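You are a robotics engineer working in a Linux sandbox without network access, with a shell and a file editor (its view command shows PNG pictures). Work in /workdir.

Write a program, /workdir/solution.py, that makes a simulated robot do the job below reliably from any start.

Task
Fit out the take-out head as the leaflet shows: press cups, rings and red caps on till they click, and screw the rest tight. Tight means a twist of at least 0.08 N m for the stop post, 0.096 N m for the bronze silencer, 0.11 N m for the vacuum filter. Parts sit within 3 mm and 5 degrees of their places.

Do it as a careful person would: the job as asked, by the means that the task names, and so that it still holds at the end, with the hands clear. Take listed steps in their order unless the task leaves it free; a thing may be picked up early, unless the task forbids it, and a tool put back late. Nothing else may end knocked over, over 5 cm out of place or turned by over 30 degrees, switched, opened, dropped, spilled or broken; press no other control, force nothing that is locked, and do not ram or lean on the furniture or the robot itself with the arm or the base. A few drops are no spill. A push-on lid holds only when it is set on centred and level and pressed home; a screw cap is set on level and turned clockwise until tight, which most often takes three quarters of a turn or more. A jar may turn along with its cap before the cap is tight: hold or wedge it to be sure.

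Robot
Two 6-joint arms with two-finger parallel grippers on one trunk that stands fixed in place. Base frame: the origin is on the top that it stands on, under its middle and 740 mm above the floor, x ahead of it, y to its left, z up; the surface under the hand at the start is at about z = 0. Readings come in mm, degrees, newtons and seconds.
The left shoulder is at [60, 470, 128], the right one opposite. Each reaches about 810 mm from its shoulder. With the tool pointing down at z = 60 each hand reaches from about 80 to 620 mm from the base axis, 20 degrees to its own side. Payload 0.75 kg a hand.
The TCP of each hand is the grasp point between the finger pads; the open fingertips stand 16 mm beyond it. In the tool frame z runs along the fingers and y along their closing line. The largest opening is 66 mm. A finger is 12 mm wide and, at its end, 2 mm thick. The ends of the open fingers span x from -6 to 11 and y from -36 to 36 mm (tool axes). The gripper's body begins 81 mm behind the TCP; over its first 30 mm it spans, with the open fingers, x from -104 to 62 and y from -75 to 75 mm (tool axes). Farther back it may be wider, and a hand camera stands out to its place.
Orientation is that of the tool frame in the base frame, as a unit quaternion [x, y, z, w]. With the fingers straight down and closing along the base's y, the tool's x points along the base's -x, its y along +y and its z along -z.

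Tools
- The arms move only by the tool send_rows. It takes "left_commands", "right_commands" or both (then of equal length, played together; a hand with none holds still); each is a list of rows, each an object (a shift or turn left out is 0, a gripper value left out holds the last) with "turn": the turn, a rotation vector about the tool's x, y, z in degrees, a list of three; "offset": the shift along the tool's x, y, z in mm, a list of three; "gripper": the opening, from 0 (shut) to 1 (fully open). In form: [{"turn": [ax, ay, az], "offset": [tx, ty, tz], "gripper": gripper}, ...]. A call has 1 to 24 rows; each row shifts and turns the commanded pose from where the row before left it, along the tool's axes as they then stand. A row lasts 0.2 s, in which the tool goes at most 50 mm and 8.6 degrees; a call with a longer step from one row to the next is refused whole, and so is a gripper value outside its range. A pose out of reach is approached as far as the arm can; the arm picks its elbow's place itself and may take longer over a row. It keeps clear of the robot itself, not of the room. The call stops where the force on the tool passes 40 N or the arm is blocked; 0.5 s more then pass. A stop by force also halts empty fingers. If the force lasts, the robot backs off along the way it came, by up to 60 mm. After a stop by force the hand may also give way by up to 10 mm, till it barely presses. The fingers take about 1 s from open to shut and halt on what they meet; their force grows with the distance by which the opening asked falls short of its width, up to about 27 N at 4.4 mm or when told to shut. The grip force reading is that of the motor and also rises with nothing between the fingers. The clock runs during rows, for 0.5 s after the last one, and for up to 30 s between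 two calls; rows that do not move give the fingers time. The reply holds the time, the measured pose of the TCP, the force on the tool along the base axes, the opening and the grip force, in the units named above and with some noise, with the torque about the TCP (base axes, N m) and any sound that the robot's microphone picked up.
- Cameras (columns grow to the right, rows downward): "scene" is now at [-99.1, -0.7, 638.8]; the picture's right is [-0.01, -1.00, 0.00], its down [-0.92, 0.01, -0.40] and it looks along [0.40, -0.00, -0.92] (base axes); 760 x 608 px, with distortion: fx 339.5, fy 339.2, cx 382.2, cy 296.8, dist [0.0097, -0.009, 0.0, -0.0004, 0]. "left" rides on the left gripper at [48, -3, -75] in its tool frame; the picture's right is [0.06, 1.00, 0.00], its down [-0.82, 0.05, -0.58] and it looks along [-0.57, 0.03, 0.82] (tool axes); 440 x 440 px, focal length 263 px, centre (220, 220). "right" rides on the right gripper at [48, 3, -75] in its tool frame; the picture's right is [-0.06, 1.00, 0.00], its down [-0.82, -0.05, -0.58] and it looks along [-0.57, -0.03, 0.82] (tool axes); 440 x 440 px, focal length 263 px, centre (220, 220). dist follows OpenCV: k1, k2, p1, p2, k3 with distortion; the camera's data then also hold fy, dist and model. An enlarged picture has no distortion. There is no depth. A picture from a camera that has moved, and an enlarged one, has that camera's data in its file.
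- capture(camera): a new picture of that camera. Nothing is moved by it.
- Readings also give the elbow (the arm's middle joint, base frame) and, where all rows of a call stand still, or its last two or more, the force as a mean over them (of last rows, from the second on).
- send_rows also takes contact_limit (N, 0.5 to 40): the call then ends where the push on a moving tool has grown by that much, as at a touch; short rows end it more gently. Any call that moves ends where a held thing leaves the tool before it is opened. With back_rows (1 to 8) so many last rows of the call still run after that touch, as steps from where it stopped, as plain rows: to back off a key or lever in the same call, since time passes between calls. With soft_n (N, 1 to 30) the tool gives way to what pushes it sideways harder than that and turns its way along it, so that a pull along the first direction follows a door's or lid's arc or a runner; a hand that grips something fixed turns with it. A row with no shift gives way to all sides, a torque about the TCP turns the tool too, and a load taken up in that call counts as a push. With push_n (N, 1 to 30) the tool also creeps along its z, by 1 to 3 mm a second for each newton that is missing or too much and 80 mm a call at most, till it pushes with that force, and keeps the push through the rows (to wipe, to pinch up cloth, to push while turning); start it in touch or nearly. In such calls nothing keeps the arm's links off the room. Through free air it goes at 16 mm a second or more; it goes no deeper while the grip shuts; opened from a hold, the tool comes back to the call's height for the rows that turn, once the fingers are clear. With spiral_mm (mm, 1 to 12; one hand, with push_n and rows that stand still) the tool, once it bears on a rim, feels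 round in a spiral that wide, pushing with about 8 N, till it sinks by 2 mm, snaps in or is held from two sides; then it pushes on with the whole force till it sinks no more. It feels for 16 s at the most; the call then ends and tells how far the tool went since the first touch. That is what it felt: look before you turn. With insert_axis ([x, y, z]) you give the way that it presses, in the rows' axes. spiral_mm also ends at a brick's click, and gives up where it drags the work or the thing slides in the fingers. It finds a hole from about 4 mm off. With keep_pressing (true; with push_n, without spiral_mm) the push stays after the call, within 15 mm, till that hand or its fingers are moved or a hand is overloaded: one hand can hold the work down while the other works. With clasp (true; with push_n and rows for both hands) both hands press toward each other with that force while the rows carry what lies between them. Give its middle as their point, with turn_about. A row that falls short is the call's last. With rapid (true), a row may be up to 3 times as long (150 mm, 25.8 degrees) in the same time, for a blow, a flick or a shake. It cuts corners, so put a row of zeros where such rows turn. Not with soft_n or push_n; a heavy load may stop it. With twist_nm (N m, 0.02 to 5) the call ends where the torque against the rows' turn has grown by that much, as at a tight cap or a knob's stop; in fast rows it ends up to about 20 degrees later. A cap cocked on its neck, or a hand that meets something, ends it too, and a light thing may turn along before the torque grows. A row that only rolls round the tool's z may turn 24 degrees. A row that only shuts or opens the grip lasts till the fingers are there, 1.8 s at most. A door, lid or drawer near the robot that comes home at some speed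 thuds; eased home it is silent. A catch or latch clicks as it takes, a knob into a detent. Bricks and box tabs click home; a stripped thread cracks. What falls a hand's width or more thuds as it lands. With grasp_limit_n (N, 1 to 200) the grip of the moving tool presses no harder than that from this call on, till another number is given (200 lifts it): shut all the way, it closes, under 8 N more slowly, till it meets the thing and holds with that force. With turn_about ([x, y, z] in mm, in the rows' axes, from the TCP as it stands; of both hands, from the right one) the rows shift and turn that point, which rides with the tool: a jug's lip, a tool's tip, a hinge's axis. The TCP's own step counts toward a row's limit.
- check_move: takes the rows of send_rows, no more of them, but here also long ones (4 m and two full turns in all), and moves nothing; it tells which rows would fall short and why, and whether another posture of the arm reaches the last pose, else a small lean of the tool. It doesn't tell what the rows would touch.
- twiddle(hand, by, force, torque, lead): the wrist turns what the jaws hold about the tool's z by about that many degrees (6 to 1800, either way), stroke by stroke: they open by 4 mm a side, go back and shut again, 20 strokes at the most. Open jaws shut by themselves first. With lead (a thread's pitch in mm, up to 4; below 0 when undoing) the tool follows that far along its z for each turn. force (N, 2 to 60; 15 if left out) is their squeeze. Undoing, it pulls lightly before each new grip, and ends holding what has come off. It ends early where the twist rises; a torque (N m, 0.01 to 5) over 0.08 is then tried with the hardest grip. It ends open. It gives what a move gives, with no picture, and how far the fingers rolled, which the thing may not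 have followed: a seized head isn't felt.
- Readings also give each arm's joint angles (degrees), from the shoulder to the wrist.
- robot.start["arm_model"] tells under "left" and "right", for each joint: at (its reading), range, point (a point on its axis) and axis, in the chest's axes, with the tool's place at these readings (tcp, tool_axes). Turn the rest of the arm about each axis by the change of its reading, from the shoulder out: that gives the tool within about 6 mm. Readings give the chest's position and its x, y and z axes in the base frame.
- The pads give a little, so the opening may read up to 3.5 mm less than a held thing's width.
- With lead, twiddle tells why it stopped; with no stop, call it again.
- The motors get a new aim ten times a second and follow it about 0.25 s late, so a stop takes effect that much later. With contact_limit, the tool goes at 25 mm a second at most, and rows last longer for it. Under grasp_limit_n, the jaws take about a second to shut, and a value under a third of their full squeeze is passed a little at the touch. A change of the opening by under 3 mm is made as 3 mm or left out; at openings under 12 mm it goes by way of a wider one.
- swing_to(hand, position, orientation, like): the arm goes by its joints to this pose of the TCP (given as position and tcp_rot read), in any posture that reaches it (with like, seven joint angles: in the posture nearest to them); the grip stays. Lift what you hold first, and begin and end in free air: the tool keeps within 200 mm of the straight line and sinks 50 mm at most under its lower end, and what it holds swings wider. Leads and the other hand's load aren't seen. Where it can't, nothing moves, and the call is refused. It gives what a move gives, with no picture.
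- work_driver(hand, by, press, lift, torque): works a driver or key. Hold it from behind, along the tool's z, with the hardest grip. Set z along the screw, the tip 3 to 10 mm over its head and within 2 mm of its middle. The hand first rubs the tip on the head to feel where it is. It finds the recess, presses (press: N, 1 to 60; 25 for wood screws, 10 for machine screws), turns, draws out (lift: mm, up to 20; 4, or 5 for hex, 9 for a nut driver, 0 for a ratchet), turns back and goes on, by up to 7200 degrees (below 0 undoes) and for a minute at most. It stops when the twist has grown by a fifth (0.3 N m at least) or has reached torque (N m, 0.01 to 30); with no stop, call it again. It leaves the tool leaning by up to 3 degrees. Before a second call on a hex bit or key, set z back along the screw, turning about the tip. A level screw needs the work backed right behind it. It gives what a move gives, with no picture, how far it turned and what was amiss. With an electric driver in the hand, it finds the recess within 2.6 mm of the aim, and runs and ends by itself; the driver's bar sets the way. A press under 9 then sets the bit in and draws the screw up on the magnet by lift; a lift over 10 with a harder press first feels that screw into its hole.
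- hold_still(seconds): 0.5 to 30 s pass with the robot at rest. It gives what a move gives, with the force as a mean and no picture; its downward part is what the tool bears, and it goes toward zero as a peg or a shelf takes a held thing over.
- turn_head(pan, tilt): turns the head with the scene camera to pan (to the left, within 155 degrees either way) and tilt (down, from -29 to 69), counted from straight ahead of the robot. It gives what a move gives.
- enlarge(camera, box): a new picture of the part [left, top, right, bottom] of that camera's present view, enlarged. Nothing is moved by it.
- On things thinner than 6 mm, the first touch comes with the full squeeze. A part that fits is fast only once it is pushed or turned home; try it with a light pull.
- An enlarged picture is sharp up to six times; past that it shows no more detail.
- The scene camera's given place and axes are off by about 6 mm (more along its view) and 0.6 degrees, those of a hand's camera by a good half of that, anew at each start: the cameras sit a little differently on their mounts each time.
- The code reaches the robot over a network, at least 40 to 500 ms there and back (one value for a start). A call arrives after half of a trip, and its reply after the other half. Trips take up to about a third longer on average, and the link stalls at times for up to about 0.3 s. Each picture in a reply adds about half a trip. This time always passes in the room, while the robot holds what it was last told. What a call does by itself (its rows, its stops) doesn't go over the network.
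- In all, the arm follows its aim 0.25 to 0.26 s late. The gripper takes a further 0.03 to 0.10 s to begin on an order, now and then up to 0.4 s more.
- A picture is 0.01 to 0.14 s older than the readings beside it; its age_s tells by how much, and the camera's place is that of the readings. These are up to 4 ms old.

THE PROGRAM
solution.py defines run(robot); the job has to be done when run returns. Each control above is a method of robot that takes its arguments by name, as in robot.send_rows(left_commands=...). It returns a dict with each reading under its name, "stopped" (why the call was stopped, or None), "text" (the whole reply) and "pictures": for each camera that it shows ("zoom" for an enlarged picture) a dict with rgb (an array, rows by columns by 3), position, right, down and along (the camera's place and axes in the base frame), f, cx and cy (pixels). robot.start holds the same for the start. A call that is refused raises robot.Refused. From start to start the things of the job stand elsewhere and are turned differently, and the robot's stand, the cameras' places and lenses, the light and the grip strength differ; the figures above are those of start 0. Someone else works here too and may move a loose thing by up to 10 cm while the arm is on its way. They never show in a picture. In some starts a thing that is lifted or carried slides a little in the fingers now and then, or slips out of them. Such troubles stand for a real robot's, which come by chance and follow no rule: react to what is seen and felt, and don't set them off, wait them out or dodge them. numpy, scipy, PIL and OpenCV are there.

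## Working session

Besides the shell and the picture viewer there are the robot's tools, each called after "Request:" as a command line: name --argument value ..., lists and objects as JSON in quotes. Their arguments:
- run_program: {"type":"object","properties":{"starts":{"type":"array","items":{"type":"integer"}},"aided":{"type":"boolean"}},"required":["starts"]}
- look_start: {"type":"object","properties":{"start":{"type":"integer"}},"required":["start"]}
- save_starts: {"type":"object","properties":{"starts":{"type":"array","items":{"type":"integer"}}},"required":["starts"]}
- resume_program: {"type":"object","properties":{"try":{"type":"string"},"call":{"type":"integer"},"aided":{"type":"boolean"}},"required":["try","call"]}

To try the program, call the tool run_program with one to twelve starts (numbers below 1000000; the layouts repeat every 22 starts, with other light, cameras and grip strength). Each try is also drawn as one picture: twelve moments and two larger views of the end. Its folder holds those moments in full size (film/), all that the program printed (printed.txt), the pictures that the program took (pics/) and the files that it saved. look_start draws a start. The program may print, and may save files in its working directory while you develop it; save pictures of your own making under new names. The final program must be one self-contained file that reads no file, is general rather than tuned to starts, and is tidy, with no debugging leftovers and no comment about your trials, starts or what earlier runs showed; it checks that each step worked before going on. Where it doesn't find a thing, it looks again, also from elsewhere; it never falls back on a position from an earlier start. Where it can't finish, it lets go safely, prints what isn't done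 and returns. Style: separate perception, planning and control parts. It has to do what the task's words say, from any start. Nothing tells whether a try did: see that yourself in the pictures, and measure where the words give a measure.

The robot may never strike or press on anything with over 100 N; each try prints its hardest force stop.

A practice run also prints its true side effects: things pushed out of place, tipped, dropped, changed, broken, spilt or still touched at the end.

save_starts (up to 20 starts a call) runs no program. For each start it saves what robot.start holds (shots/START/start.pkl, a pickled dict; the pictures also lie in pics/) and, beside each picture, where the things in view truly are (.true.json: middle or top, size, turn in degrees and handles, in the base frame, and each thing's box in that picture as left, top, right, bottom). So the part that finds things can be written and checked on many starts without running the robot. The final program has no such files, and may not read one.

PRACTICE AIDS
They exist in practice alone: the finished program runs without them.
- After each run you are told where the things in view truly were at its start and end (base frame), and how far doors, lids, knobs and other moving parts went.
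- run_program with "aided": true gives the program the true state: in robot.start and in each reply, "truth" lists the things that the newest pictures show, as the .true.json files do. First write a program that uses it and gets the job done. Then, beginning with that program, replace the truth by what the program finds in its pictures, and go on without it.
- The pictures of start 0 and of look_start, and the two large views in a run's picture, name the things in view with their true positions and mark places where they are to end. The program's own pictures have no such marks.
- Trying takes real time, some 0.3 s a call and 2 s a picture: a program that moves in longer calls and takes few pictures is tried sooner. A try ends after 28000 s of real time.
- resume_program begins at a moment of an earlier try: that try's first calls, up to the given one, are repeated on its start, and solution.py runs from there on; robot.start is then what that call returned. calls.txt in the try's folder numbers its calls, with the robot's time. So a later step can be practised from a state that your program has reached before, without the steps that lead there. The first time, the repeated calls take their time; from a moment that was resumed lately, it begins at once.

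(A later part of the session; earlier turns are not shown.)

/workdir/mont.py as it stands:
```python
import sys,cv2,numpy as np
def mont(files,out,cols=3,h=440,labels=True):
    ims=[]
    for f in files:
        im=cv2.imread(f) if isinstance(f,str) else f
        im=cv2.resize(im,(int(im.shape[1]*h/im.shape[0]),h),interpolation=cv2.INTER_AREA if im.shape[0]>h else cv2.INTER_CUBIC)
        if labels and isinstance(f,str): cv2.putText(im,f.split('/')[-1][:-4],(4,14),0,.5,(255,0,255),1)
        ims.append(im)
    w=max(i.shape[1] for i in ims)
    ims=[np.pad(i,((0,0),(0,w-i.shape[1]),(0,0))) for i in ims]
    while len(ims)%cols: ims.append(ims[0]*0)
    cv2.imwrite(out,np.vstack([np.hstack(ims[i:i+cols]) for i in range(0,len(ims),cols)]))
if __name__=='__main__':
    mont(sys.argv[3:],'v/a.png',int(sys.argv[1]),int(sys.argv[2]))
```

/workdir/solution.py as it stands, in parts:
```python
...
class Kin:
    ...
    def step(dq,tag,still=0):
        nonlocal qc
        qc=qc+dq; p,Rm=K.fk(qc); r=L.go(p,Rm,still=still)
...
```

```bash
cd /workdir && P=runs/006_start2/pics && python mont.py 4 440 $P/001_zoom.png $P/008_left.png $P/016_left.png $P/025_left.png $P/035_left.png $P/044_left.png $P/053_left.png $P/026_zoom.png 2>/dev/null || python mont.py 4 440 $P/008_left.png $P/016_left.png $P/025_left.png $P/035_left.png $P/044_left.png $P/053_left.png $P/027_zoom.png $P/028_zoom.png; ls runs/007_start2/pics | head -50; ls runs/005_start2/pics runs/004_start2/pics; python - <<'E'
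import pickle,numpy as np
st=pickle.load(open('/workdir/shots/2/start.pkl','rb'))
print(st.keys()); print(st['arm_model']); print({k:v for k,v in st['pictures']['scene'].items() if k!='rgb'});print({k:v for k,v in st['pictures']['left'].items() if k!='rgb'})
E
```

```text
000_left.json
000_left.png
000_right.json
000_right.png
000_scene.json
000_scene.png
001_zoom.json
001_zoom.png
002_zoom.json
002_zoom.png
003_zoom.json
003_zoom.png
004_zoom.json
004_zoom.png
010_left.json
010_left.png
011_zoom.json
011_zoom.png
016_left.json
016_left.png
017_zoom.json
017_zoom.png
022_left.json
022_left.png
023_zoom.json
023_zoom.png
029_left.json
029_left.png
030_zoom.json
030_zoom.png
037_right.json
037_right.png
038_zoom.json
038_zoom.png
043_right.json
043_right.png
044_zoom.json
044_zoom.png
runs/004_start2/pics:
000_left.json
000_left.png
000_right.json
000_right.png
000_scene.json
000_scene.png
001_zoom.json
001_zoom.png
002_zoom.json
002_zoom.png
003_zoom.json
003_zoom.png
004_zoom.json
004_zoom.png
005_zoom.json
005_zoom.png
006_zoom.json
006_zoom.png
007_zoom.json
007_zoom.png
008_zoom.json
008_zoom.png

runs/005_start2/pics:
000_left.json
000_left.png
000_right.json
000_right.png
000_scene.json
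000_scene.png
007_left.json
007_left.png
008_zoom.json
008_zoom.png
009_zoom.json
009_zoom.png
011_zoom.json
011_zoom.png
051_zoom.json
051_zoom.png
052_scene.json
052_scene.png
053_zoom.json
053_zoom.png
055_zoom.json
055_zoom.png
dict_keys(['stopped', 'text', 't', 'left_position', 'left_tcp_rot', 'left_force', 'left_ft_torque', 'left_grip_width', 'left_grip_force', 'left_joint angles', 'left_elbow', 'right_position', 'right_tcp_rot', 'right_force', 'right_ft_torque', 'right_grip_width', 'right_grip_force', 'right_joint angles', 'right_elbow', 'chest position', 'chest axes', 'head pan, tilt', 'pictures', 'arm_model'])
{'left': {'at': [25.28, -14.03, 0.0, 85.15, -0.05, 109.37, 25.16], 'range': [[-175.0, 175.0], [-104.0, 70.0], [0.0, 0.0], [2.0, 178.0], [-175.0, 175.0], [-105.0, 126.0], [-175.0, 175.0]], 'point': [[60.0, 470.0, -48.0], [60.0, 470.0, 0.0], [60.0, 470.0, 0.0], [46.5, 476.4, 305.5], [217.6, 395.6, 370.2], [303.1, 355.2, 402.6], [302.3, 355.6, 297.9]], 'axis': [[0.0, 0.0, -1.0], [0.4271, 0.9042, 0.0], [0.0, 0.0, 0.0], [0.4271, 0.9042, 0.0], [-0.8556, 0.4041, -0.3236], [0.4269, 0.9043, 0.0008], [0.0075, -0.0044, 1.0]], 'slides': [False, False, False, False, False, False, False], 'tcp': [301.7, 356.0, 202.9], 'tool_axes': [[-1.0, 0.0011, 0.0067], [0.0011, 1.0, 0.0044], [-0.0067, 0.0044, -1.0]]}, 'right': {'at': [0.02, -3.86, 0.0, 99.07, -0.13, 85.43, -0.21], 'range': [[-175.0, 175.0], [-104.0, 70.0], [0.0, 0.0], [2.0, 178.0], [-175.0, 175.0], [-105.0, 126.0], [-175.0, 175.0]], 'point': [[60.0, -470.0, -48.0], [60.0, -470.0, 0.0], [60.0, -470.0, 0.0], [99.2, -470.0, 303.4], [298.4, -469.9, 285.2], [398.0, -469.9, 276.1], [396.8, -470.1, 171.4]], 'axis': [[0.0, 0.0, 1.0], [-0.0003, 1.0, 0.0], [0.0, 0.0, 0.0], [-0.0003, 1.0, 0.0], [0.9959, 0.0003, -0.0907], [-0.0005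, 1.0, -0.0023], [-0.0112, -0.0023, -0.9999]], 'slides': [False, False, False, False, False, False, False], 'tcp': [395.8, -470.4, 76.4], 'tool_axes': [[-0.9999, -0.0034, 0.0104], [-0.0034, 1.0, -0.0022], [-0.0104, -0.0023, -0.9999]]}}
{'position': array([-101.9,    0.9,  636.8]), 'right': array([ 0.0152, -0.9999,  0.    ]), 'down': array([-0.9319, -0.0142, -0.3624]), 'along': array([ 0.3623,  0.0055, -0.932 ]), 'f': 362.2, 'cx': 382.2, 'cy': 296.8, 'fy': 361.9, 'dist': array([ 0.0097, -0.009 ,  0.    , -0.0004,  0.    ]), 'model': 'radial', 'age_s': 0.039}
{'position': array([254.5, 353.2, 405.1]), 'right': array([-0.058 ,  0.9983,  0.0048]), 'down': array([0.82  , 0.0448, 0.5706]), 'along': array([ 0.5694,  0.037 , -0.8212]), 'f': 262.9, 'cx': 220.0, 'cy': 220.0, 'age_s': 0.025}
```

View /workdir/v/a.png

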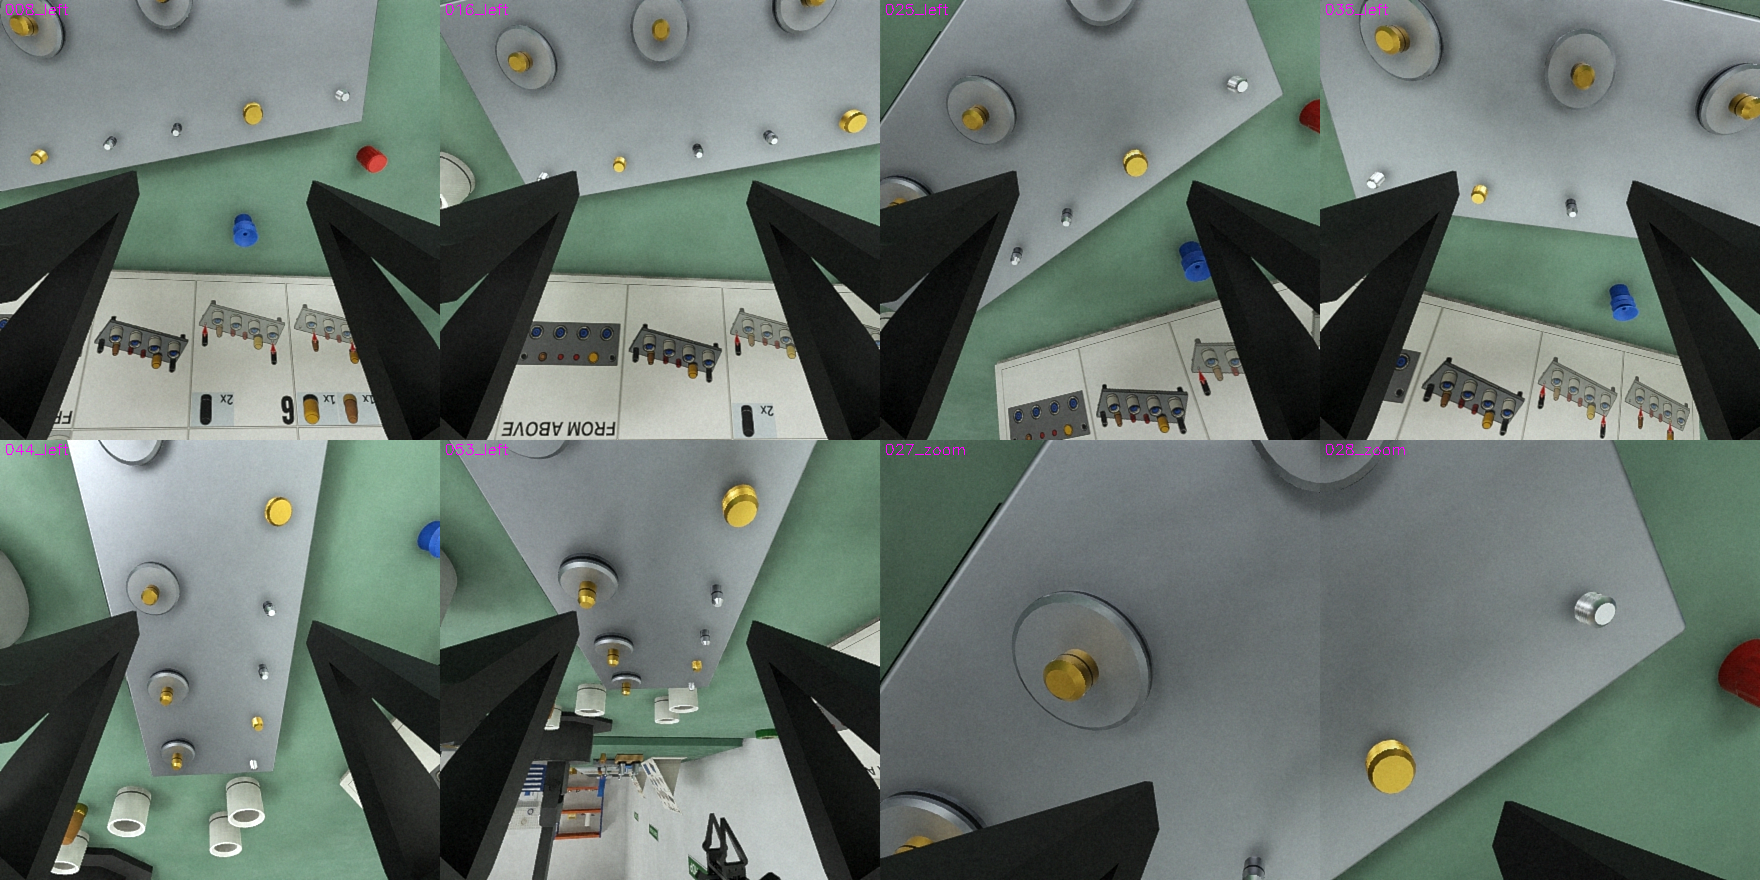

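```bash
cd /workdir && mkdir -p src && cat > src/a_geom.py <<'E'
"""Fits out the take-out head: cups, rings and caps are pressed on, the rest is screwed tight.

The file has four parts: the models of the things and of the arms, perception, planning and control.
Lengths are in mm and angles in degrees; a frame is a 4 x 4 matrix.
"""
from dataclasses import dataclass, field

import cv2
import numpy as np
from scipy.spatial.transform import Rotation

# ======================================================================================================
# Geometry
# ======================================================================================================

inv = np.linalg.inv
norm = np.linalg.norm


def frame(position=(0, 0, 0), turn=(0, 0, 0)):
    """The frame with this origin and rotation vector."""
    result = np.eye(4)
    result[:3, :3] = cv2.Rodrigues(np.radians(np.array(turn, float)))[0]
    result[:3, 3] = position
    return result


def frame_of(axes, position):
    result = np.eye(4)
    result[:3, :3] = Rotation.from_matrix(axes).as_matrix()
    result[:3, 3] = position
    return result


def nudge(step):
    """The frame for a six-vector of shift and turn."""
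    return frame(step[:3], step[3:])


def step_of(pose):
    return np.r_[pose[:3, 3], Rotation.from_matrix(pose[:3, :3]).as_rotvec(degrees=True)]


def carry(pose, points):
    return np.asarray(points, float) @ pose[:3, :3].T + pose[:3, 3]


def raised(pose, height):
    return frame((0, 0, height)) @ pose


def between(start, end, share):
    pose = start @ frame(turn=step_of(inv(start) @ end)[3:] * share)
    pose[:3, 3] = start[:3, 3] + (end[:3, 3] - start[:3, 3]) * share
    return pose


def pointing_down(position, yaw):
    """The tool with its fingers down; at yaw 0 they close along y and the camera looks ahead."""
    return frame(position, (0, 0, yaw)) @ np.diag([-1.0, 1, -1, 1])


def yaw_of(tool):
    return np.degrees(np.arctan2(-tool[0, 1], tool[1, 1]))


def wrapped(angle):
    return (angle + 180) % 360 - 180


def unit(vectors):
    return vectors / np.maximum(norm(vectors, axis=-1, keepdims=True), 1e-9)


class Chain:
    """The six joints of an arm."""
    JOINTS = [0, 1, 3, 4, 5, 6]

    def __init__(self, model, chest):
        self.rest = np.array(model['at'])[self.JOINTS]
        self.limits = np.array(model['range'])[self.JOINTS]
        self.points = carry(chest, np.array(model['point'])[self.JOINTS])
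        self.axes = unit(np.array(model['axis'])[self.JOINTS]) @ chest[:3, :3].T
        self.tool = chest @ frame_of(np.array(model['tool_axes']).T, model['tcp'])
        self.shoulder = self.points[1]

    def solve(self, angles):
        """The tool's frame, its Jacobian (mm and degrees for each degree) and the joints' places."""
        pose, axes, points = np.eye(4), [], []
        for axis, point, angle in zip(self.axes, self.points, angles - self.rest):
            axes.append(pose[:3, :3] @ axis)
            points.append(carry(pose, point))
            link = frame(turn=axis * angle)
            link[:3, 3] = point - link[:3, :3] @ point
            pose = pose @ link
        pose, axes, points = pose @ self.tool, np.array(axes), np.array(points)
        return pose, np.vstack([np.radians(np.cross(axes, pose[:3, 3] - points).T), axes.T]), points

    def forward(self, angles):
        return self.solve(angles)[0]

    def inverse(self, goal, angles):
        """The joint angles for this tool frame that lie nearest to the given ones."""
        angles = np.array(angles, float)
        for _ in range(30):
            pose, jacobian, _ = self.solve(angles)
            miss = np.r_[goal[:3, 3] - pose[:3, 3], step_of(goal @ inv(pose))[3:]]
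            change = np.linalg.solve(jacobian, miss)
            angles += change * min(1, 25 / max(abs(change).max(), 1e-9))
            if abs(change).max() < 1e-3:
                break
        return angles
E
cat > dev/x.py <<'E'
import pickle
np.set_printoptions(precision=2, suppress=True, linewidth=220)
LOG=[]
CAL=dict(left=([0.71,0.24,0.54,-2.02,-0.99,-0.62],[-2.0,-3.39,-1.65,-0.08,0.46,0.35]),right=([-1.47,0.14,-0.15,1.59,1.90,-4.85],[1.4,1.69,-0.77,0.24,0.23,0.18]))
PL=frame((171,8,0),(0,0,12))
class XArm:
    def __init__(s,robot,side):
        s.r=robot; s.side=side; st=pickle.load(open('/workdir/shots/2/start.pkl','rb')) if 'arm_model' not in robot.start else robot.start
        s.K=Chain(st['arm_model'][side],frame(st['chest position'])); s.dq=np.array(CAL[side][0]); s.read(robot.start); s.qc=s.q.copy(); s.lag=np.zeros(6)
    def read(s,r):
        s.last=r; T=frame_of(Rotation.from_quat(r[s.side+'_tcp_rot']).as_matrix(),r[s.side+'_position'])
        s.q=s.K.inverse(T,np.array(r[s.side+'_joint angles'])[s.K.JOINTS]); s.T=s.K.forward(s.q+s.dq); s.w=r[s.side+'_grip_width']; s.F=np.array(r[s.side+'_force'])
    def note(s,tag,goal=None,text=False):
        r=s.last; LOG.append((tag,s.side,s.qc.copy(),s.q.copy(),s.T.copy(),{k:v for k,v in r.items() if k!='pictures'}))
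        e='' if goal is None else 'err %s %s'%(s.T[:3,3]-goal[:3,3],step_of(s.T@inv(goal))[3:])
        print('%-8s t%.0f'%(tag,r['t']),s.T[:3,3],e,'lag',s.q-s.qc,'F',s.F,'w',s.w,r[s.side+'_grip_force'],r['stopped'] or '')
        if text or 'click' in r['text'] or 'sound' in r['text'] or 'heard' in r['text']:
            print('   >>',' | '.join(l for l in r['text'].split('\n') if not l.startswith(('left','right','chest','head','t:'))))
    def swing(s,T):
        q=s.K.inverse(T,s.q)-s.dq; P=s.K.forward(q)
        s.read(s.r.swing_to(hand=s.side,position=P[:3,3].tolist(),orientation=Rotation.from_matrix(P[:3,:3]).as_quat().tolist())); s.qc=q; s.note('swing',T)
    def rows(s,qc,step):
        A=s.K.forward(s.qc); B=s.K.forward(qc); d=step_of(inv(A)@B); n=max(1,int(np.ceil(max(norm(d[:3])/step,norm(d[3:])/8))))
        P=[between(A,B,i/n) for i in range(n+1)]; return [dict(offset=v[:3].tolist(),turn=v[3:].tolist()) for v in (step_of(inv(a)@b) for a,b in zip(P,P[1:]))]
    def send(s,rows,**kw):
        for i in range(0,len(rows),24): s.read(s.r.send_rows(**{s.side+'_commands':rows[i:i+24]},**kw))
    def go(s,T,step=30,tag='go',grip=None,lag=True,**kw):
        qc=s.K.inverse(T,s.q+s.dq)-s.dq-(s.lag if lag else 0); rows=s.rows(qc,step)
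        if grip is not None: rows[0]['gripper']=grip/66
        s.send(rows,**kw); s.qc=qc; s.note(tag,T,text=bool(kw))
    def descend(s,T,hs=(25,12,5,0)):
        for h in hs:
            s.go(raised(T,h),5,'desc'); s.lag=s.q-s.qc
    def trim(s,T,tol=.5,n=8):
        for i in range(n):
            e=s.T[:3,3]-T[:3,3]
            if norm(e[:2])<tol: break
            J=s.K.solve(s.q+s.dq)[1]; d=np.linalg.solve(J,np.r_[-e[:2],0,0,0,0]); qc=s.qc+d*.8
            s.send(s.rows(qc,5)); s.qc=qc; s.note('trim',T)
        s.lag=s.q-s.qc
    def grip(s,w,**kw):
        s.send([dict(gripper=w/66),{},{}],**kw); s.note('grip')
    def shot(s,tag,box=None,cam=None):
        cam=cam or s.side
        r=s.r.capture(camera=cam) if box is None else s.r.enlarge(camera=cam,box=[int(b) for b in box])
        p=list(r['pictures'].values())[0]; LOG.append(('pic',cam,tag,box,p,s.last,r.get('truth'))); return p
    def pick(s,xy,z,yaw,w,xo=3.):
        G=pointing_down((xy[0],xy[1],z),yaw)@frame((-xo,0,0)); s.lag[:]=0
        s.go(raised(G,130),grip=w); s.go(raised(G,60)); s.shot('pre'); s.descend(G,(40,20,8,0)); s.trim(G); s.shot('at'); s.grip(0); s.shot('held')
        s.part=inv(s.T)@frame((xy[0],xy[1],0)); s.part[1,3]=0; print('part in tool',s.part[:3,3],s.part[:3,2])
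        s.lag[:]=0; s.go(raised(G,130)); s.shot('up'); s.shot('up',[140,110,300,270])
    def seat(s,site,yaw):
        G=pointing_down((0,0,0),yaw); G[:3,3]=carry(PL,site)-G[:3,:3]@s.part[:3,3]; return G
def save(): pickle.dump(LOG,open('log.pkl','wb'))
E
cat > dev/e5.py <<'E'
def run(robot):
  try:
    L=XArm(robot,'left')
    L.swing(pointing_down((220,266,200),-60))
    L.pick((220,266),20,-60,40)
    G=L.seat((-28,102,39),-60)
    L.go(raised(G,100)); L.descend(G,(60,40)); L.shot('over'); L.descend(G,(25,17,13)); L.trim(G); L.shot('over')
    for h in (10,7,4,1,-2,-6,-10,-15,-20,-25):
        L.go(raised(G,h),2,'push')
    L.shot('in')
    L.go(raised(G,0),3,'relax'); L.grip(36); L.lag[:]=0; L.go(raised(G,80)); L.shot('after'); L.shot('after',[110,40,330,260])
    L.swing(pointing_down((70,197,200),-80))
    L.pick((70,197),38,-80,40)
    G=L.seat((36,124,32),-80)
    L.go(raised(G,100)); L.descend(G,(60,40)); L.shot('over'); L.descend(G,(25,15,10)); L.trim(G); L.shot('over')
    for h in (8,6,4,2,0,-3,-6):
        L.go(raised(G,h),2,'push')
    L.shot('in')
    for i in range(2):
        L.read(robot.twiddle(hand='left',by=720,force=15,torque=0.1,lead=1.0)); L.note('twiddle',G,True); L.shot('tw')
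    L.send([dict(offset=[0,0,-20])]*4); L.note('up'); L.shot('after'); L.shot('after',[110,40,330,260])
  finally: save()
E
cat src/a_geom.py dev/x.py dev/e5.py > solution.py
```

```text
(no output)
```

Request:
run_program --starts '[2]' --aided true

```text
start 2: the program ran to its end; ended at 117 s after 98 calls; force stops 1, the hardest at 46 N; side effects: none; picture: runs/009_start2/film.png
truly, at the start (base frame, mm): take-out head plate middle [171.0, 8.0, 25.0], turned -78.0 degrees; suction cup middle [202.0, 422.0, 13.0], turned -80.0 degrees; centring ring middle [126.0, -229.0, 18.0], turned -57.0 degrees; suction cup middle [210.0, 319.0, 13.0], turned -64.0 degrees; centring ring middle [51.0, -339.0, 18.0], turned -58.0 degrees; suction cup middle [220.0, 266.0, 13.0], turned -90.0 degrees; centring ring middle [249.0, -194.0, 18.0], turned -116.0 degrees; suction cup middle [300.0, 90.0, 13.0], turned -115.0 degrees; centring ring middle [244.0, -270.0, 18.0], turned -102.0 degrees; blanking cap middle [135.0, 289.0, 10.0], turned -109.0 degrees; stop post middle [70.0, 197.0, 21.0], turned -116.0 degrees; blanking cap middle [230.0, 187.0, 10.0], turned -123.0 degrees; stop post middle [101.0, 246.0, 21.0], turned -97.0 degrees; bronze silencer middle [62.0, -264.0, 19.0], turned -96.0 degrees; vacuum filter middle [75.0, 319.0, 20.0], turned -96.0 degrees; insulating tape middle [580.0, -520.0, 10.0], turned -90.0 degrees
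truly, at the end (base frame, mm): take-out head plate middle [171.0, 8.0, 25.0], turned -78.0 degrees; suction cup middle [202.0, 422.0, 13.0], turned -80.0 degrees; centring ring middle [126.0, -229.0, 18.0], turned -57.0 degrees; suction cup middle [210.0, 319.0, 13.0], turned -64.0 degrees; centring ring middle [51.0, -339.0, 18.0], turned -58.0 degrees; suction cup middle [261.0, 203.0, 13.0], turned -95.0 degrees; centring ring middle [249.0, -194.0, 18.0], turned -116.0 degrees; suction cup middle [300.0, 90.0, 13.0], turned -115.0 degrees; centring ring middle [244.0, -270.0, 18.0], turned -102.0 degrees; blanking cap middle [135.0, 289.0, 10.0], turned -109.0 degrees; stop post middle [178.0, 109.0, 42.0], turned 176.0 degrees; blanking cap middle [230.0, 187.0, 10.0], turned -123.0 degrees; stop post middle [101.0, 246.0, 21.0], turned -97.0 degrees; bronze silencer middle [62.0, -264.0, 19.0], turned -96.0 degrees; vacuum filter middle [75.0, 319.0, 20.0], turned -96.0 degrees; insulating tape middle [580.0, -520.0, 10.0], turned -90.0 degrees
.08] lag [0.22 0.06 0.25 0.04 0.27 0.6 ] F [-0.8  1.1  3.7] w 17.6 25.0 
trim     t84 [180.83 135.36  77.33] err [-0.02  0.92  7.85] [ 0.42 -0.13  0.08] lag [ 0.19  0.09  0.33 -0.    0.31  0.58] F [-3.5  6.8  1.3] w 17.6 24.9 
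trim     t85 [181.21 135.47  76.33] err [0.37 1.03 6.85] [ 0.43 -0.13  0.07] lag [ 0.09  0.07  0.58 -0.    0.09  0.48] F [-2.2  7.5  0.6] w 17.6 25.2 
trim     t86 [181.31 135.27  76.03] err [0.46 0.83 6.55] [ 0.43 -0.13  0.07] lag [-0.01  0.02  0.71 -0.    0.01  0.38] F [-4.1 10.7  0.1] w 17.6 25.1 
trim     t86 [181.3  135.07  75.93] err [0.46 0.63 6.45] [ 0.43 -0.13  0.07] lag [-0.09 -0.02  0.79 -0.   -0.03  0.3 ] F [-3.6  8.6 -0.3] w 17.6 25.0 
push     t88 [180.71 134.29  76.4 ] err [-0.13 -0.15 -1.08] [ 0.5   0.12 -0.49] lag [-0.03  0.39  0.47 -0.07  0.39 -0.1 ] F [-3.1  9.3 -0.1] w 17.6 24.8 
push     t89 [180.79 133.57  76.41] err [-0.06 -0.87  0.94] [ 0.18 -0.07 -0.5 ] lag [ 0.04  0.11  0.4  -0.14  0.37 -0.  ] F [-2.   4.7  1.4] w 17.6 25.5 
push     t90 [180.87 133.17  76.21] err [ 0.03 -1.27  2.74] [ 0.02 -0.08 -0.5 ] lag [ 0.02 -0.08  0.27 -0.1   0.54 -0.05] F [-1.3  3.5  9.2] w 17.6 25.5 
push     t91 [180.85 132.37  76.01] err [ 0.01 -2.07  4.53] [-0.14 -0.09 -0.5 ] lag [ 0.04 -0.21  0.06 -0.05  0.73 -0.05] F [-0.2  3.2 10.3] w 17.6 25.1 
push     t92 [181.21 130.95  75.33] err [ 0.36 -3.49  5.85] [-0.45 -0.28 -0.51] lag [ 0.1  -0.3  -0.11 -0.12  0.63  0.04] F [-0.5  1.2 12.2] w 17.6 25.0 
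push     t93 [181.47 129.96  74.72] err [ 0.62 -4.48  8.24] [-0.77 -0.3  -0.52] lag [ 0.07 -0.54 -0.3  -0.02  0.75 -0.05] F [-1.2  0.2 13.2] w 17.6 24.7 
push     t94 [181.31 129.27  71.84] err [ 0.47 -5.17  8.36] [-0.85 -0.38 -0.54] lag [ 0.16 -0.53 -0.35 -0.08  0.69  0.04] F [-0.4 -0.5 18.1] w 17.6 24.8 
twiddle  t112 [177.29 128.28  72.99] err [-3.56 -6.16  3.51] [ -0.32  -0.07 -52.08] lag [  0.69  -0.32  -0.9    0.16   1.67 -51.08] F [-0.1  0.6  0.6] w 0.0 19.4 the grip shut on nothing
   >> stops so far: 1, the hardest at 46 N | fingers rolled: 27.0 | strokes: 1 | stopped: the grip shut on nothing
twiddle  t115 [177.29 128.49  72.79] err [-3.55 -5.95  3.31] [ -0.24   0.03 -52.08] lag [  0.67  -0.26  -0.93   0.17   1.76 -51.1 ] F [-0.8  0.2  0.8] w 0.0 19.5 the jaws are shut, and hold nothing
   >> stops so far: 1, the hardest at 46 N | fingers rolled: 0.0 | strokes: 0 | stopped: the jaws are shut, and hold nothing
up       t116 [178.89 130.18 139.4 ]  lag [  0.42  -4.18  -9.57   0.01  16.16 -51.09] F [-0.5 -1.2 -7.7] w 0.0 19.4
```

```bash
cd /workdir && cut -c1-190 runs/009_start2/printed.txt | head -64; P=runs/009_start2/pics; python mont.py 5 350 $(ls $P/*.png | tail -n +4)
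```

```text
swing    t1 [222.46 265.85 194.53] err [ 2.46 -0.15 -5.47] [1.35 1.05 0.32] lag [-0.39  1.58 -0.33 -0.02  0.46 -0.07] F [ 6.9 -8.8  3.7] w 65.9 0.1 
go       t2 [221.32 264.56 152.06] err [-0.18  1.16  2.06] [-0.14 -0.05 -0.  ] lag [-0.16 -0.41 -0.04  0.05  0.3  -0.18] F [0.8 0.  5. ] w 40.0 0.0 
go       t4 [220.87 263.8   81.95] err [-0.63  0.4   1.95] [-0.01  0.08  0.03] lag [-0.   -0.32 -0.11  0.09  0.47 -0.02] F [ 0.4 -1.1  5.6] w 40.0 0.0 
desc     t6 [220.95 263.34  61.57] err [-0.55 -0.06  1.57] [-0.22  0.11 -0.11] lag [-0.07 -0.32 -0.03  0.27  0.24 -0.33] F [-0.1 -0.5  6.6] w 40.0 0.1 
desc     t7 [221.99 263.6   39.76] err [ 0.49  0.2  -0.24] [-0.11 -0.18  0.  ] lag [-0.12 -0.37  0.1   0.18 -0.02 -0.32] F [ 0.6 -0.8  6.3] w 40.0 0.0 
desc     t9 [221.58 262.88  28.14] err [ 0.08 -0.52  0.14] [0.48 0.03 0.1 ] lag [ 0.14 -0.09 -0.28 -0.18  0.47  0.28] F [ 1.5 -0.9  5.6] w 40.0 0.2 
desc     t10 [221.15 264.09  20.1 ] err [-0.35  0.69  0.1 ] [-0.11  0.01 -0.11] lag [ 0.05 -0.27 -0.08 -0.08  0.37  0.01] F [ 0.6 -1.4  6.6] w 40.0 0.1 
trim     t11 [221.04 264.41  18.81] err [-0.46  1.   -1.19] [ 0.1   0.15 -0.12] lag [ 0.01 -0.07  0.02 -0.11  0.33 -0.02] F [-1.6  0.6  6.2] w 40.0 0.0 
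trim     t11 [220.84 264.71  17.82] err [-0.66  1.3  -2.18] [ 0.25  0.2  -0.12] lag [ 0.01 -0.02  0.23 -0.19  0.22  0.03] F [-2.2  2.   4. ] w 40.0 0.1 
trim     t12 [220.73 264.92  17.22] err [-0.77  1.52 -2.78] [ 0.31  0.3  -0.12] lag [-0.09 -0.09  0.47 -0.13  0.15 -0.11] F [-4.   5.4  2.6] w 40.0 0.1 
trim     t13 [220.42 265.03  16.02] err [-1.08  1.63 -3.98] [ 0.52  0.44 -0.13] lag [-0.09 -0.01  0.7  -0.15  0.09 -0.1 ] F [-6.2  6.4  2.2] w 40.0 0.0 
trim     t14 [222.01 263.19  16.62] err [ 0.51 -0.21 -3.38] [ 0.41  0.24 -0.12] lag [-0.08 -0.09  0.63 -0.27  0.02  0.  ] F [-7.1  7.9  0.7] w 40.0 0.2 
trim     t15 [222.21 262.89  16.81] err [ 0.71 -0.51 -3.19] [ 0.41  0.24 -0.12] lag [-0.12  0.    0.47 -0.28  0.1  -0.04] F [-4.   6.2  1.4] w 40.0 0.1 
trim     t16 [222.11 262.69  16.81] err [ 0.61 -0.72 -3.19] [ 0.41  0.24 -0.12] lag [-0.12  0.13  0.31 -0.28  0.13 -0.03] F [-1.9  2.7  1.9] w 40.0 0.1 
trim     t17 [222.01 262.48  16.71] err [ 0.51 -0.92 -3.29] [ 0.41  0.24 -0.12] lag [-0.08  0.28  0.15 -0.27  0.14 -0.  ] F [-1.4  2.8  1.1] w 40.0 0.1 
grip     t19 [221.02 261.68  16.62]  lag [ 0.19  0.3   0.16 -0.27  0.11  0.17] F [0.5 0.  2.1] w 0.0 19.4 
part in tool [ 4.12  0.   16.65] [ 0.01 -0.   -1.  ]
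go       t21 [219.6  265.89 137.97] err [ -1.9    2.49 -12.03] [1.55 1.09 0.03] lag [ 0.06  1.4   1.14 -0.1  -0.65  0.12] F [ 0.7 -1.4 -7.5] w 0.0 19.2 
go       t23 [124.5  102.67 151.06] err [ 0.03  4.29 -4.59] [0.77 0.04 0.08] lag [-0.07 -0.09  1.02 -0.1  -0.17  0.03] F [-2.  10.8 -4. ] w 0.0 19.0 
desc     t26 [124.35  98.97 115.64] err [-0.11  0.59 -0.01] [ 0.44  0.01 -0.14] lag [ 0.03  0.17 -0.22 -0.07  0.49 -0.09] F [-0.1 -1.1  5.4] w 0.0 20.0 
desc     t28 [124.41  98.19  95.62] err [-0.06 -0.19 -0.03] [-0.29 -0.04  0.08] lag [ 0.04  0.02 -0.01 -0.06  0.14  0.  ] F [-0.1 -1.3  5.5] w 0.0 19.5 
desc     t29 [124.26  98.96  80.08] err [-0.2   0.58 -0.57] [0.11 0.02 0.15] lag [ 0.06  0.03  0.09 -0.06  0.13  0.17] F [-0.1 -3.   4.6] w 0.0 19.6 
desc     t30 [124.76  97.24  72.4 ] err [ 0.29 -1.14 -0.25] [0.11 0.04 0.11] lag [ 0.04  0.32 -0.26 -0.04  0.31  0.25] F [-0.5 -1.9  5. ] w 0.0 19.1 
desc     t31 [124.33  98.97  69.03] err [-0.14  0.59  0.38] [ 0.05 -0.05  0.09] lag [ 0.07  0.2  -0.18 -0.1   0.39  0.4 ] F [-0.6 -2.   5.8] w 0.0 19.7 
trim     t32 [124.34  99.18  68.73] err [-0.13  0.8  13.08] [ 0.21 -0.01  0.09] lag [ 0.06  0.21 -0.13 -0.09  0.48  0.39] F [-0.6 -2.   4.7] w 0.0 19.8 
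trim     t33 [124.33  99.38  68.53] err [-0.13  1.   12.88] [ 0.21 -0.01  0.09] lag [ 0.06  0.09  0.09 -0.09  0.39  0.38] F [-0.1 -1.1  5.1] w 0.0 19.8 
trim     t34 [124.33  99.39  67.33] err [-0.13  1.01 11.68] [0.36 0.04 0.09] lag [ 0.04  0.16  0.26 -0.07  0.32  0.36] F [-2.3  3.9  2.2] w 0.0 19.1 
trim     t35 [124.13  99.61  66.43] err [-0.33  1.22 10.78] [0.52 0.08 0.08] lag [ 0.05  0.16  0.46 -0.05  0.28  0.36] F [-2.3  6.1  1.8] w 0.0 19.6 
trim     t36 [124.33  99.32  65.52] err [-0.14  0.94  9.87] [0.58 0.18 0.08] lag [-0.    0.17  0.64  0.05  0.16  0.25] F [-3.1 12.8  1.6] w 0.0 19.4 
trim     t37 [124.42  98.92  65.51] err [-0.04  0.54  9.86] [0.58 0.18 0.08] lag [-0.01  0.11  0.72  0.05  0.14  0.25] F [-2.8 10.7  0.3] w 0.0 20.1 
trim     t38 [124.52  98.62  65.21] err [0.05 0.24 9.56] [0.58 0.18 0.08] lag [-0.02  0.12  0.78  0.05  0.08  0.23] F [-2.3 12.8  1.7] w 0.0 19.1 
push     t38 [125.28  97.51  65.23] err [ 0.81 -0.87 -0.42] [0.21 0.   0.08] lag [-0.1   0.44  0.4   0.01  0.33  0.25] F [0.4 1.5 8.2] w 0.0 20.3 
push     t40 [125.25  96.18  65.44] err [ 0.79 -2.2   2.79] [-0.01 -0.14  0.07] lag [-0.01  0.22  0.02 -0.11  0.7   0.39] F [-0.9  2.2 11.2] w 0.0 19.5 
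push     t41 [125.14  96.08  65.45] err [ 0.68 -2.3   5.8 ] [-0.17 -0.18  0.07] lag [ 0.02 -0.14 -0.12 -0.12  1.04  0.42] F [ 0.5  1.4 19.4] w 0.0 19.5 
push     t42 [125.11  96.19  65.46] err [ 0.65 -2.19  8.81] [-0.58 -0.2   0.06] lag [-0.01 -0.69  0.   -0.06  1.05  0.36] F [ 1.   2.4 21.9] w 0.0 19.3 
push     t43 [125.09  96.17  65.48] err [ 0.63 -2.21 11.83] [-0.8  -0.34  0.05] lag [ 0.05 -1.11 -0.04 -0.18  1.28  0.47] F [ 0.8  4.4 27.3] w 0.0 19.4 
push     t44 [125.07  96.18  65.48] err [ 0.61 -2.2  15.83] [-1.05 -0.32 -0.05] lag [ 0.02 -1.65 -0.15 -0.11  1.68  0.3 ] F [-0.1  7.7 34.9] w 0.0 19.6 
push     t46 [124.96  96.19  65.68] err [ 0.49 -2.2  20.03] [-1.31 -0.3   0.04] lag [ 0.   -2.22 -0.25 -0.04  2.1   0.34] F [-0.4  2.7 -1.2] w 0.0 0.1 stopped in row 3 (left hand): the force
push     t47 [125.32  94.88  65.68] err [ 0.85 -3.5  25.03] [-1.72 -0.32  0.04] lag [-0.04 -2.75 -0.59  0.02  2.56  0.27] F [ 0.2 -1.3 10. ] w 0.0 0.1 
push     t48 [125.3   94.89  65.68] err [ 0.83 -3.49 30.03] [-1.97 -0.31  0.03] lag [-0.07 -3.42 -0.73  0.09  3.13  0.19] F [-0.4 -0.1 20.1] w 0.0 0.4 
push     t50 [125.17  94.99  65.7 ] err [ 0.71 -3.39 35.05] [-2.28 -0.39 -0.08] lag [-0.04 -4.17 -0.77  0.06  3.59  0.13] F [-1.8  3.4 28.6] w 0.0 0.0 
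relax    t52 [124.7   99.38  69.83] err [ 0.24  1.   14.19] [-0.46 -0.01  0.08] lag [-0.12 -1.63  0.18  0.12  1.97  0.19] F [-1.6  4.9 -5.4] w 0.0 0.1 
grip     t54 [124.91  99.36  70.25]  lag [-0.06 -1.65  0.11 -0.06  2.06  0.17] F [-0.8 -0.2 -3.5] w 35.9 0.1 
go       t55 [124.23 104.12 139.08] err [-0.23  5.74  3.43] [1.07 0.14 0.36] lag [-0.09 -0.52  0.01 -0.05  1.6   0.28] F [-0.1  0.2 -7.7] w 35.9 0.0 
swing    t57 [ 71.04 193.44 192.99] err [ 1.04 -3.56 -7.01] [ 1.23 -0.02  0.46] lag [-0.14  1.66 -0.19 -0.07 -0.24  0.33] F [  0.8 -11.4   2.4] w 35.9 0.0 
go       t58 [ 70.12 193.85 169.56] err [-0.4  -0.2   1.56] [ 0.1  -0.09 -0.04] lag [ 0.15  0.03 -0.34 -0.1   0.4   0.14] F [-0.1 -0.8  5. ] w 40.0 0.0 
go       t59 [ 70.43 194.3  100.6 ] err [-0.09  0.25  2.6 ] [ 0.03 -0.02 -0.11] lag [ 0.03 -0.27 -0.28 -0.03  0.58 -0.07] F [-0.3 -0.8  4.3] w 40.0 0.0 
desc     t61 [ 70.16 193.89  79.5 ] err [-0.36 -0.15  1.5 ] [-0.06  0.12 -0.  ] lag [-0.01 -0.17 -0.15  0.15  0.27 -0.09] F [-0.4 -1.7  6.6] w 40.0 0.2 
desc     t63 [ 70.66 194.06  58.62] err [0.14 0.02 0.62] [ 0.03  0.13 -0.13] lag [-0.14 -0.23 -0.23  0.31  0.44 -0.44] F [-0.7 -1.4  5.4] w 40.0 0.0 
desc     t64 [ 70.92 193.57  45.35] err [ 0.4  -0.48 -0.65] [ 0.05 -0.29  0.26] lag [-0.01 -0.04 -0.3  -0.06  0.36  0.17] F [ 1.4 -1.2  5.6] w 40.0 0.1 
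desc     t65 [ 70.8  194.17  38.3 ] err [0.28 0.12 0.3 ] [-0.03 -0.18  0.22] lag [ 0.06 -0.12 -0.27 -0.29  0.38  0.61] F [ 0.7 -1.4  6.7] w 40.0 0.0 
grip     t67 [ 70.71 194.63  37.47]  lag [-0.16  0.01 -0.23  0.14  0.36 -0.28] F [-0.7  0.4  9.8] w 17.6 25.4 
part in tool [ 2.37  0.   37.48] [ 0. -0. -1.]
go       t69 [ 71.33 195.58 155.73] err [  0.8    1.53 -12.27] [2.37 0.11 0.23] lag [-0.19  1.87  0.66  0.02 -0.15  0.03] F [ 0.8 -2.  -7.4] w 17.6 25.6 
go       t71 [178.46 136.76 164.79] err [-2.39  2.32 -4.69] [ 0.6   0.35 -0.1 ] lag [ 0.16  0.07  0.84  0.13 -0.22  0.03] F [-4.3  8.9 -5.4] w 17.6 25.2 
desc     t74 [181.56 134.92 129.1 ] err [ 0.72  0.48 -0.38] [0.13 0.04 0.14] lag [-0.13  0.07 -0.01 -0.    0.08  0.01] F [-0.4 -0.1  3.3] w 17.6 25.0 
desc     t75 [181.34 134.6  110.16] err [0.5  0.16 0.68] [0.27 0.09 0.03] lag [-0.21  0.2  -0.32 -0.01  0.54 -0.04] F [ 1.7 -1.   5.3] w 17.6 24.6 
desc     t77 [181.02 134.16  94.02] err [ 0.17 -0.29 -0.46] [-0.06  0.11  0.02] lag [-0.29  0.28 -0.33  0.13  0.45 -0.16] F [ 0.3 -1.3  5. ] w 17.6 25.5 
desc     t78 [180.4  134.74  84.76] err [-0.45  0.3   0.28] [-0.07  0.13  0.12] lag [-0.33  0.17 -0.24  0.3   0.45 -0.15] F [ 1.  -1.6  6. ] w 17.6 25.1 
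desc     t79 [180.03 134.23  79.72] err [-0.82 -0.21  0.25] [ 0.03 -0.25 -0.08] lag [-0.06  0.1  -0.2   0.02  0.42  0.17] F [ 0.5 -1.7  5.9] w 17.6 24.9 
trim     t80 [179.93 134.32  79.44] err [-0.91 -0.12  9.96] [ 0.11 -0.32 -0.08] lag [ 0.12  0.13 -0.18 -0.09  0.42  0.39] F [ 1.7 -0.9  6.2] w 17.6 25.3 
trim     t81 [180.03 134.62  79.24] err [-0.81  0.18  9.76] [ 0.11 -0.32 -0.08] lag [ 0.2   0.08 -0.07 -0.09  0.37  0.48] F [ 0.  -1.1  4.7] w 17.6 25.0 
trim     t82 [180.13 135.05  78.13] err [-0.72  0.61  8.65] [ 0.26 -0.15  0.08] lag [0.19 0.17 0.05 0.04 0.36 0.56] F [-1.9  0.9  3.6] w 17.6 24.9 
trim     t83 [180.23 135.26  77.93] err [-0.62  0.82  8.45] [ 0.26 -0.14  0.08] lag [0.22 0.06 0.25 0.04 0.27 0.6 ] F [-0.8  1.1  3.7] w 17.6 25.0 
```

View /workdir/v/a.png

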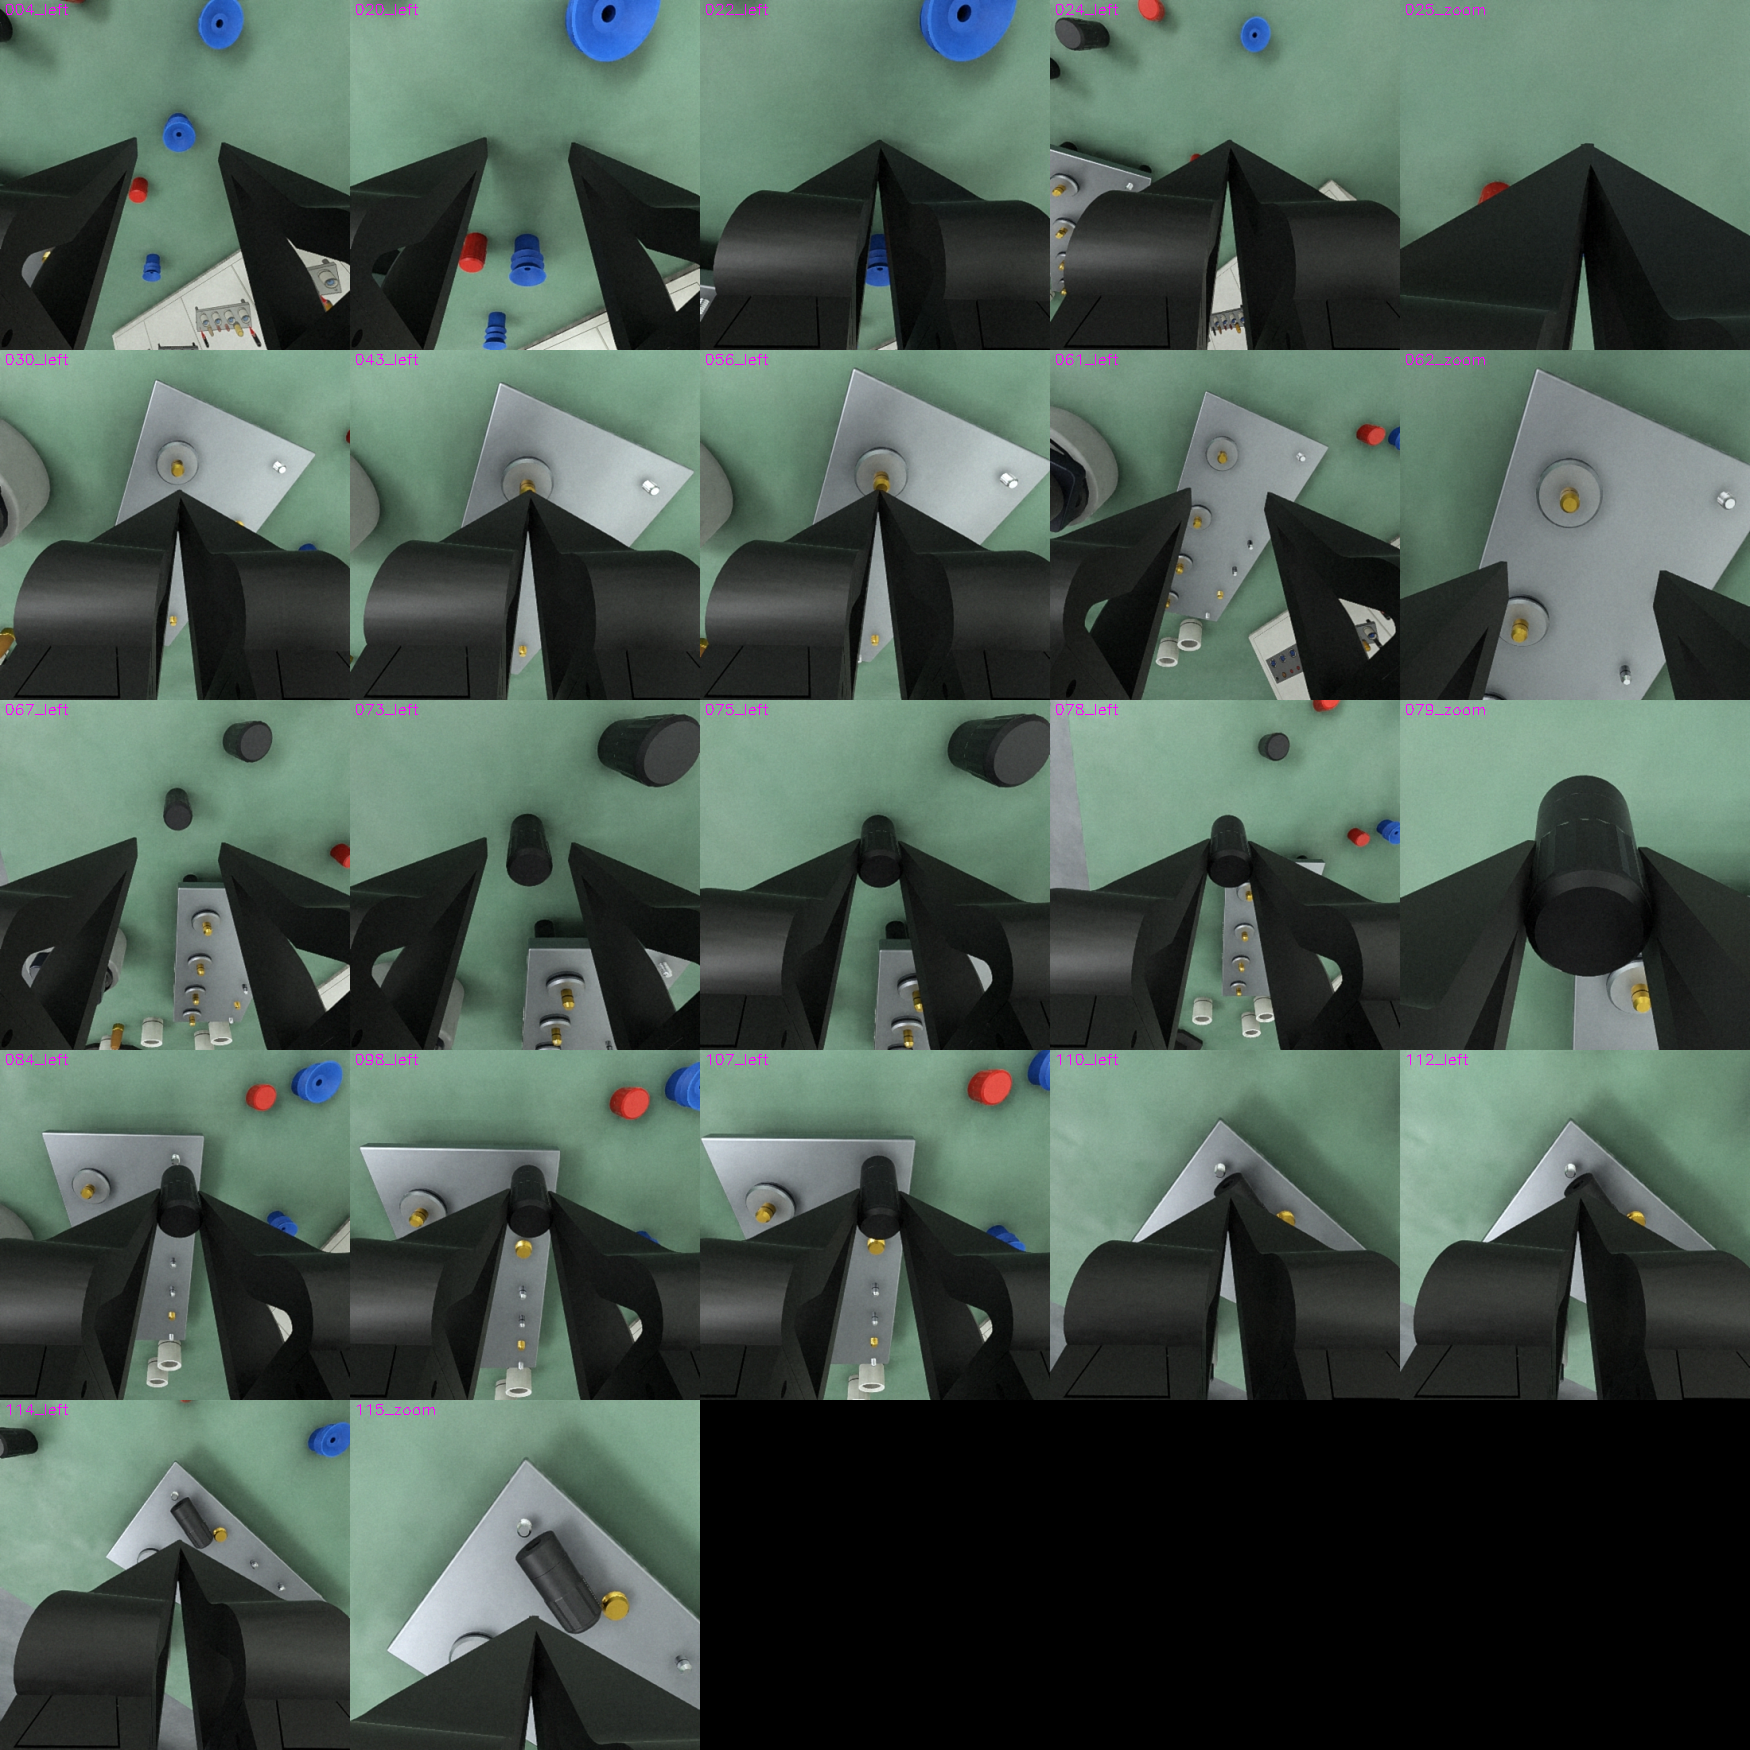

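```bash
cd /workdir && cat >> dev/x.py <<'E'
def jrows(s,path):
    P=[s.K.forward(q) for q in [s.qc]+list(path)]; s.qc=np.array(path[-1]); return [dict(offset=v[:3].tolist(),turn=v[3:].tolist()) for v in (step_of(inv(a)@b) for a,b in zip(P,P[1:]))]
XArm.jrows=jrows
E
cat > dev/e6.py <<'E'
def run(robot):
  try:
    L=XArm(robot,'left'); rng=np.random.default_rng(0)
    L.swing(pointing_down((200,200,200),-60))
    for xy in ((200,250),(150,90),(180,-50)):
        G=pointing_down((*xy,85),-70); L.go(raised(G,60)); 
        for name,prof,side in (('lin',[1,1,.75,.5,.25,0],0),('lin+side',[1,1,.75,.5,.25,0],1),('ease+side',[1,1,.7,.45,.25,.12,.04,0],1),('slow+side',[1,1,.7,.5,.4,.3,.2,.1,0],1),('fast+side',[1,1,0],1)):
            q=L.K.inverse(G,L.q+L.dq)-L.dq; up=L.K.inverse(raised(G,25),q+L.dq)-L.dq-q; up[2]=min(up[2],-2.5); up[1]-=1.5
            if side: up+=np.array([.7,0,0,1.5,1,1.5])
            lag=np.zeros(6); E=[];Ls=[]
            for i in range(7):
                j=rng.normal(0,.05,6)*0
                L.send(L.jrows([q-lag+up*k for k in prof])); E.append(L.T[:3,3]-G[:3,3]); Ls.append(L.q-L.qc); lag=np.mean(Ls[-2:],0)
            E=np.array(E);Ls=np.array(Ls); print(xy,name,'up',up,'\n   lag',Ls[1:].mean(0),'sd',Ls[1:].std(0),'xy err',norm(E[1:,:2],axis=1),'z sd %.2f'%E[1:,2].std())
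        T0=L.T.copy(); out=[]
        for i in range(8):
            L.send(L.jrows([L.qc+[0,.15,0,0,0,0]])); out.append(L.T[:3,3]-T0[:3,3])
        print(np.array(out).T); L.go(raised(G,60))
  finally: save()
E
cat src/a_geom.py dev/x.py dev/e6.py > solution.py
```

```text
(no output)
```

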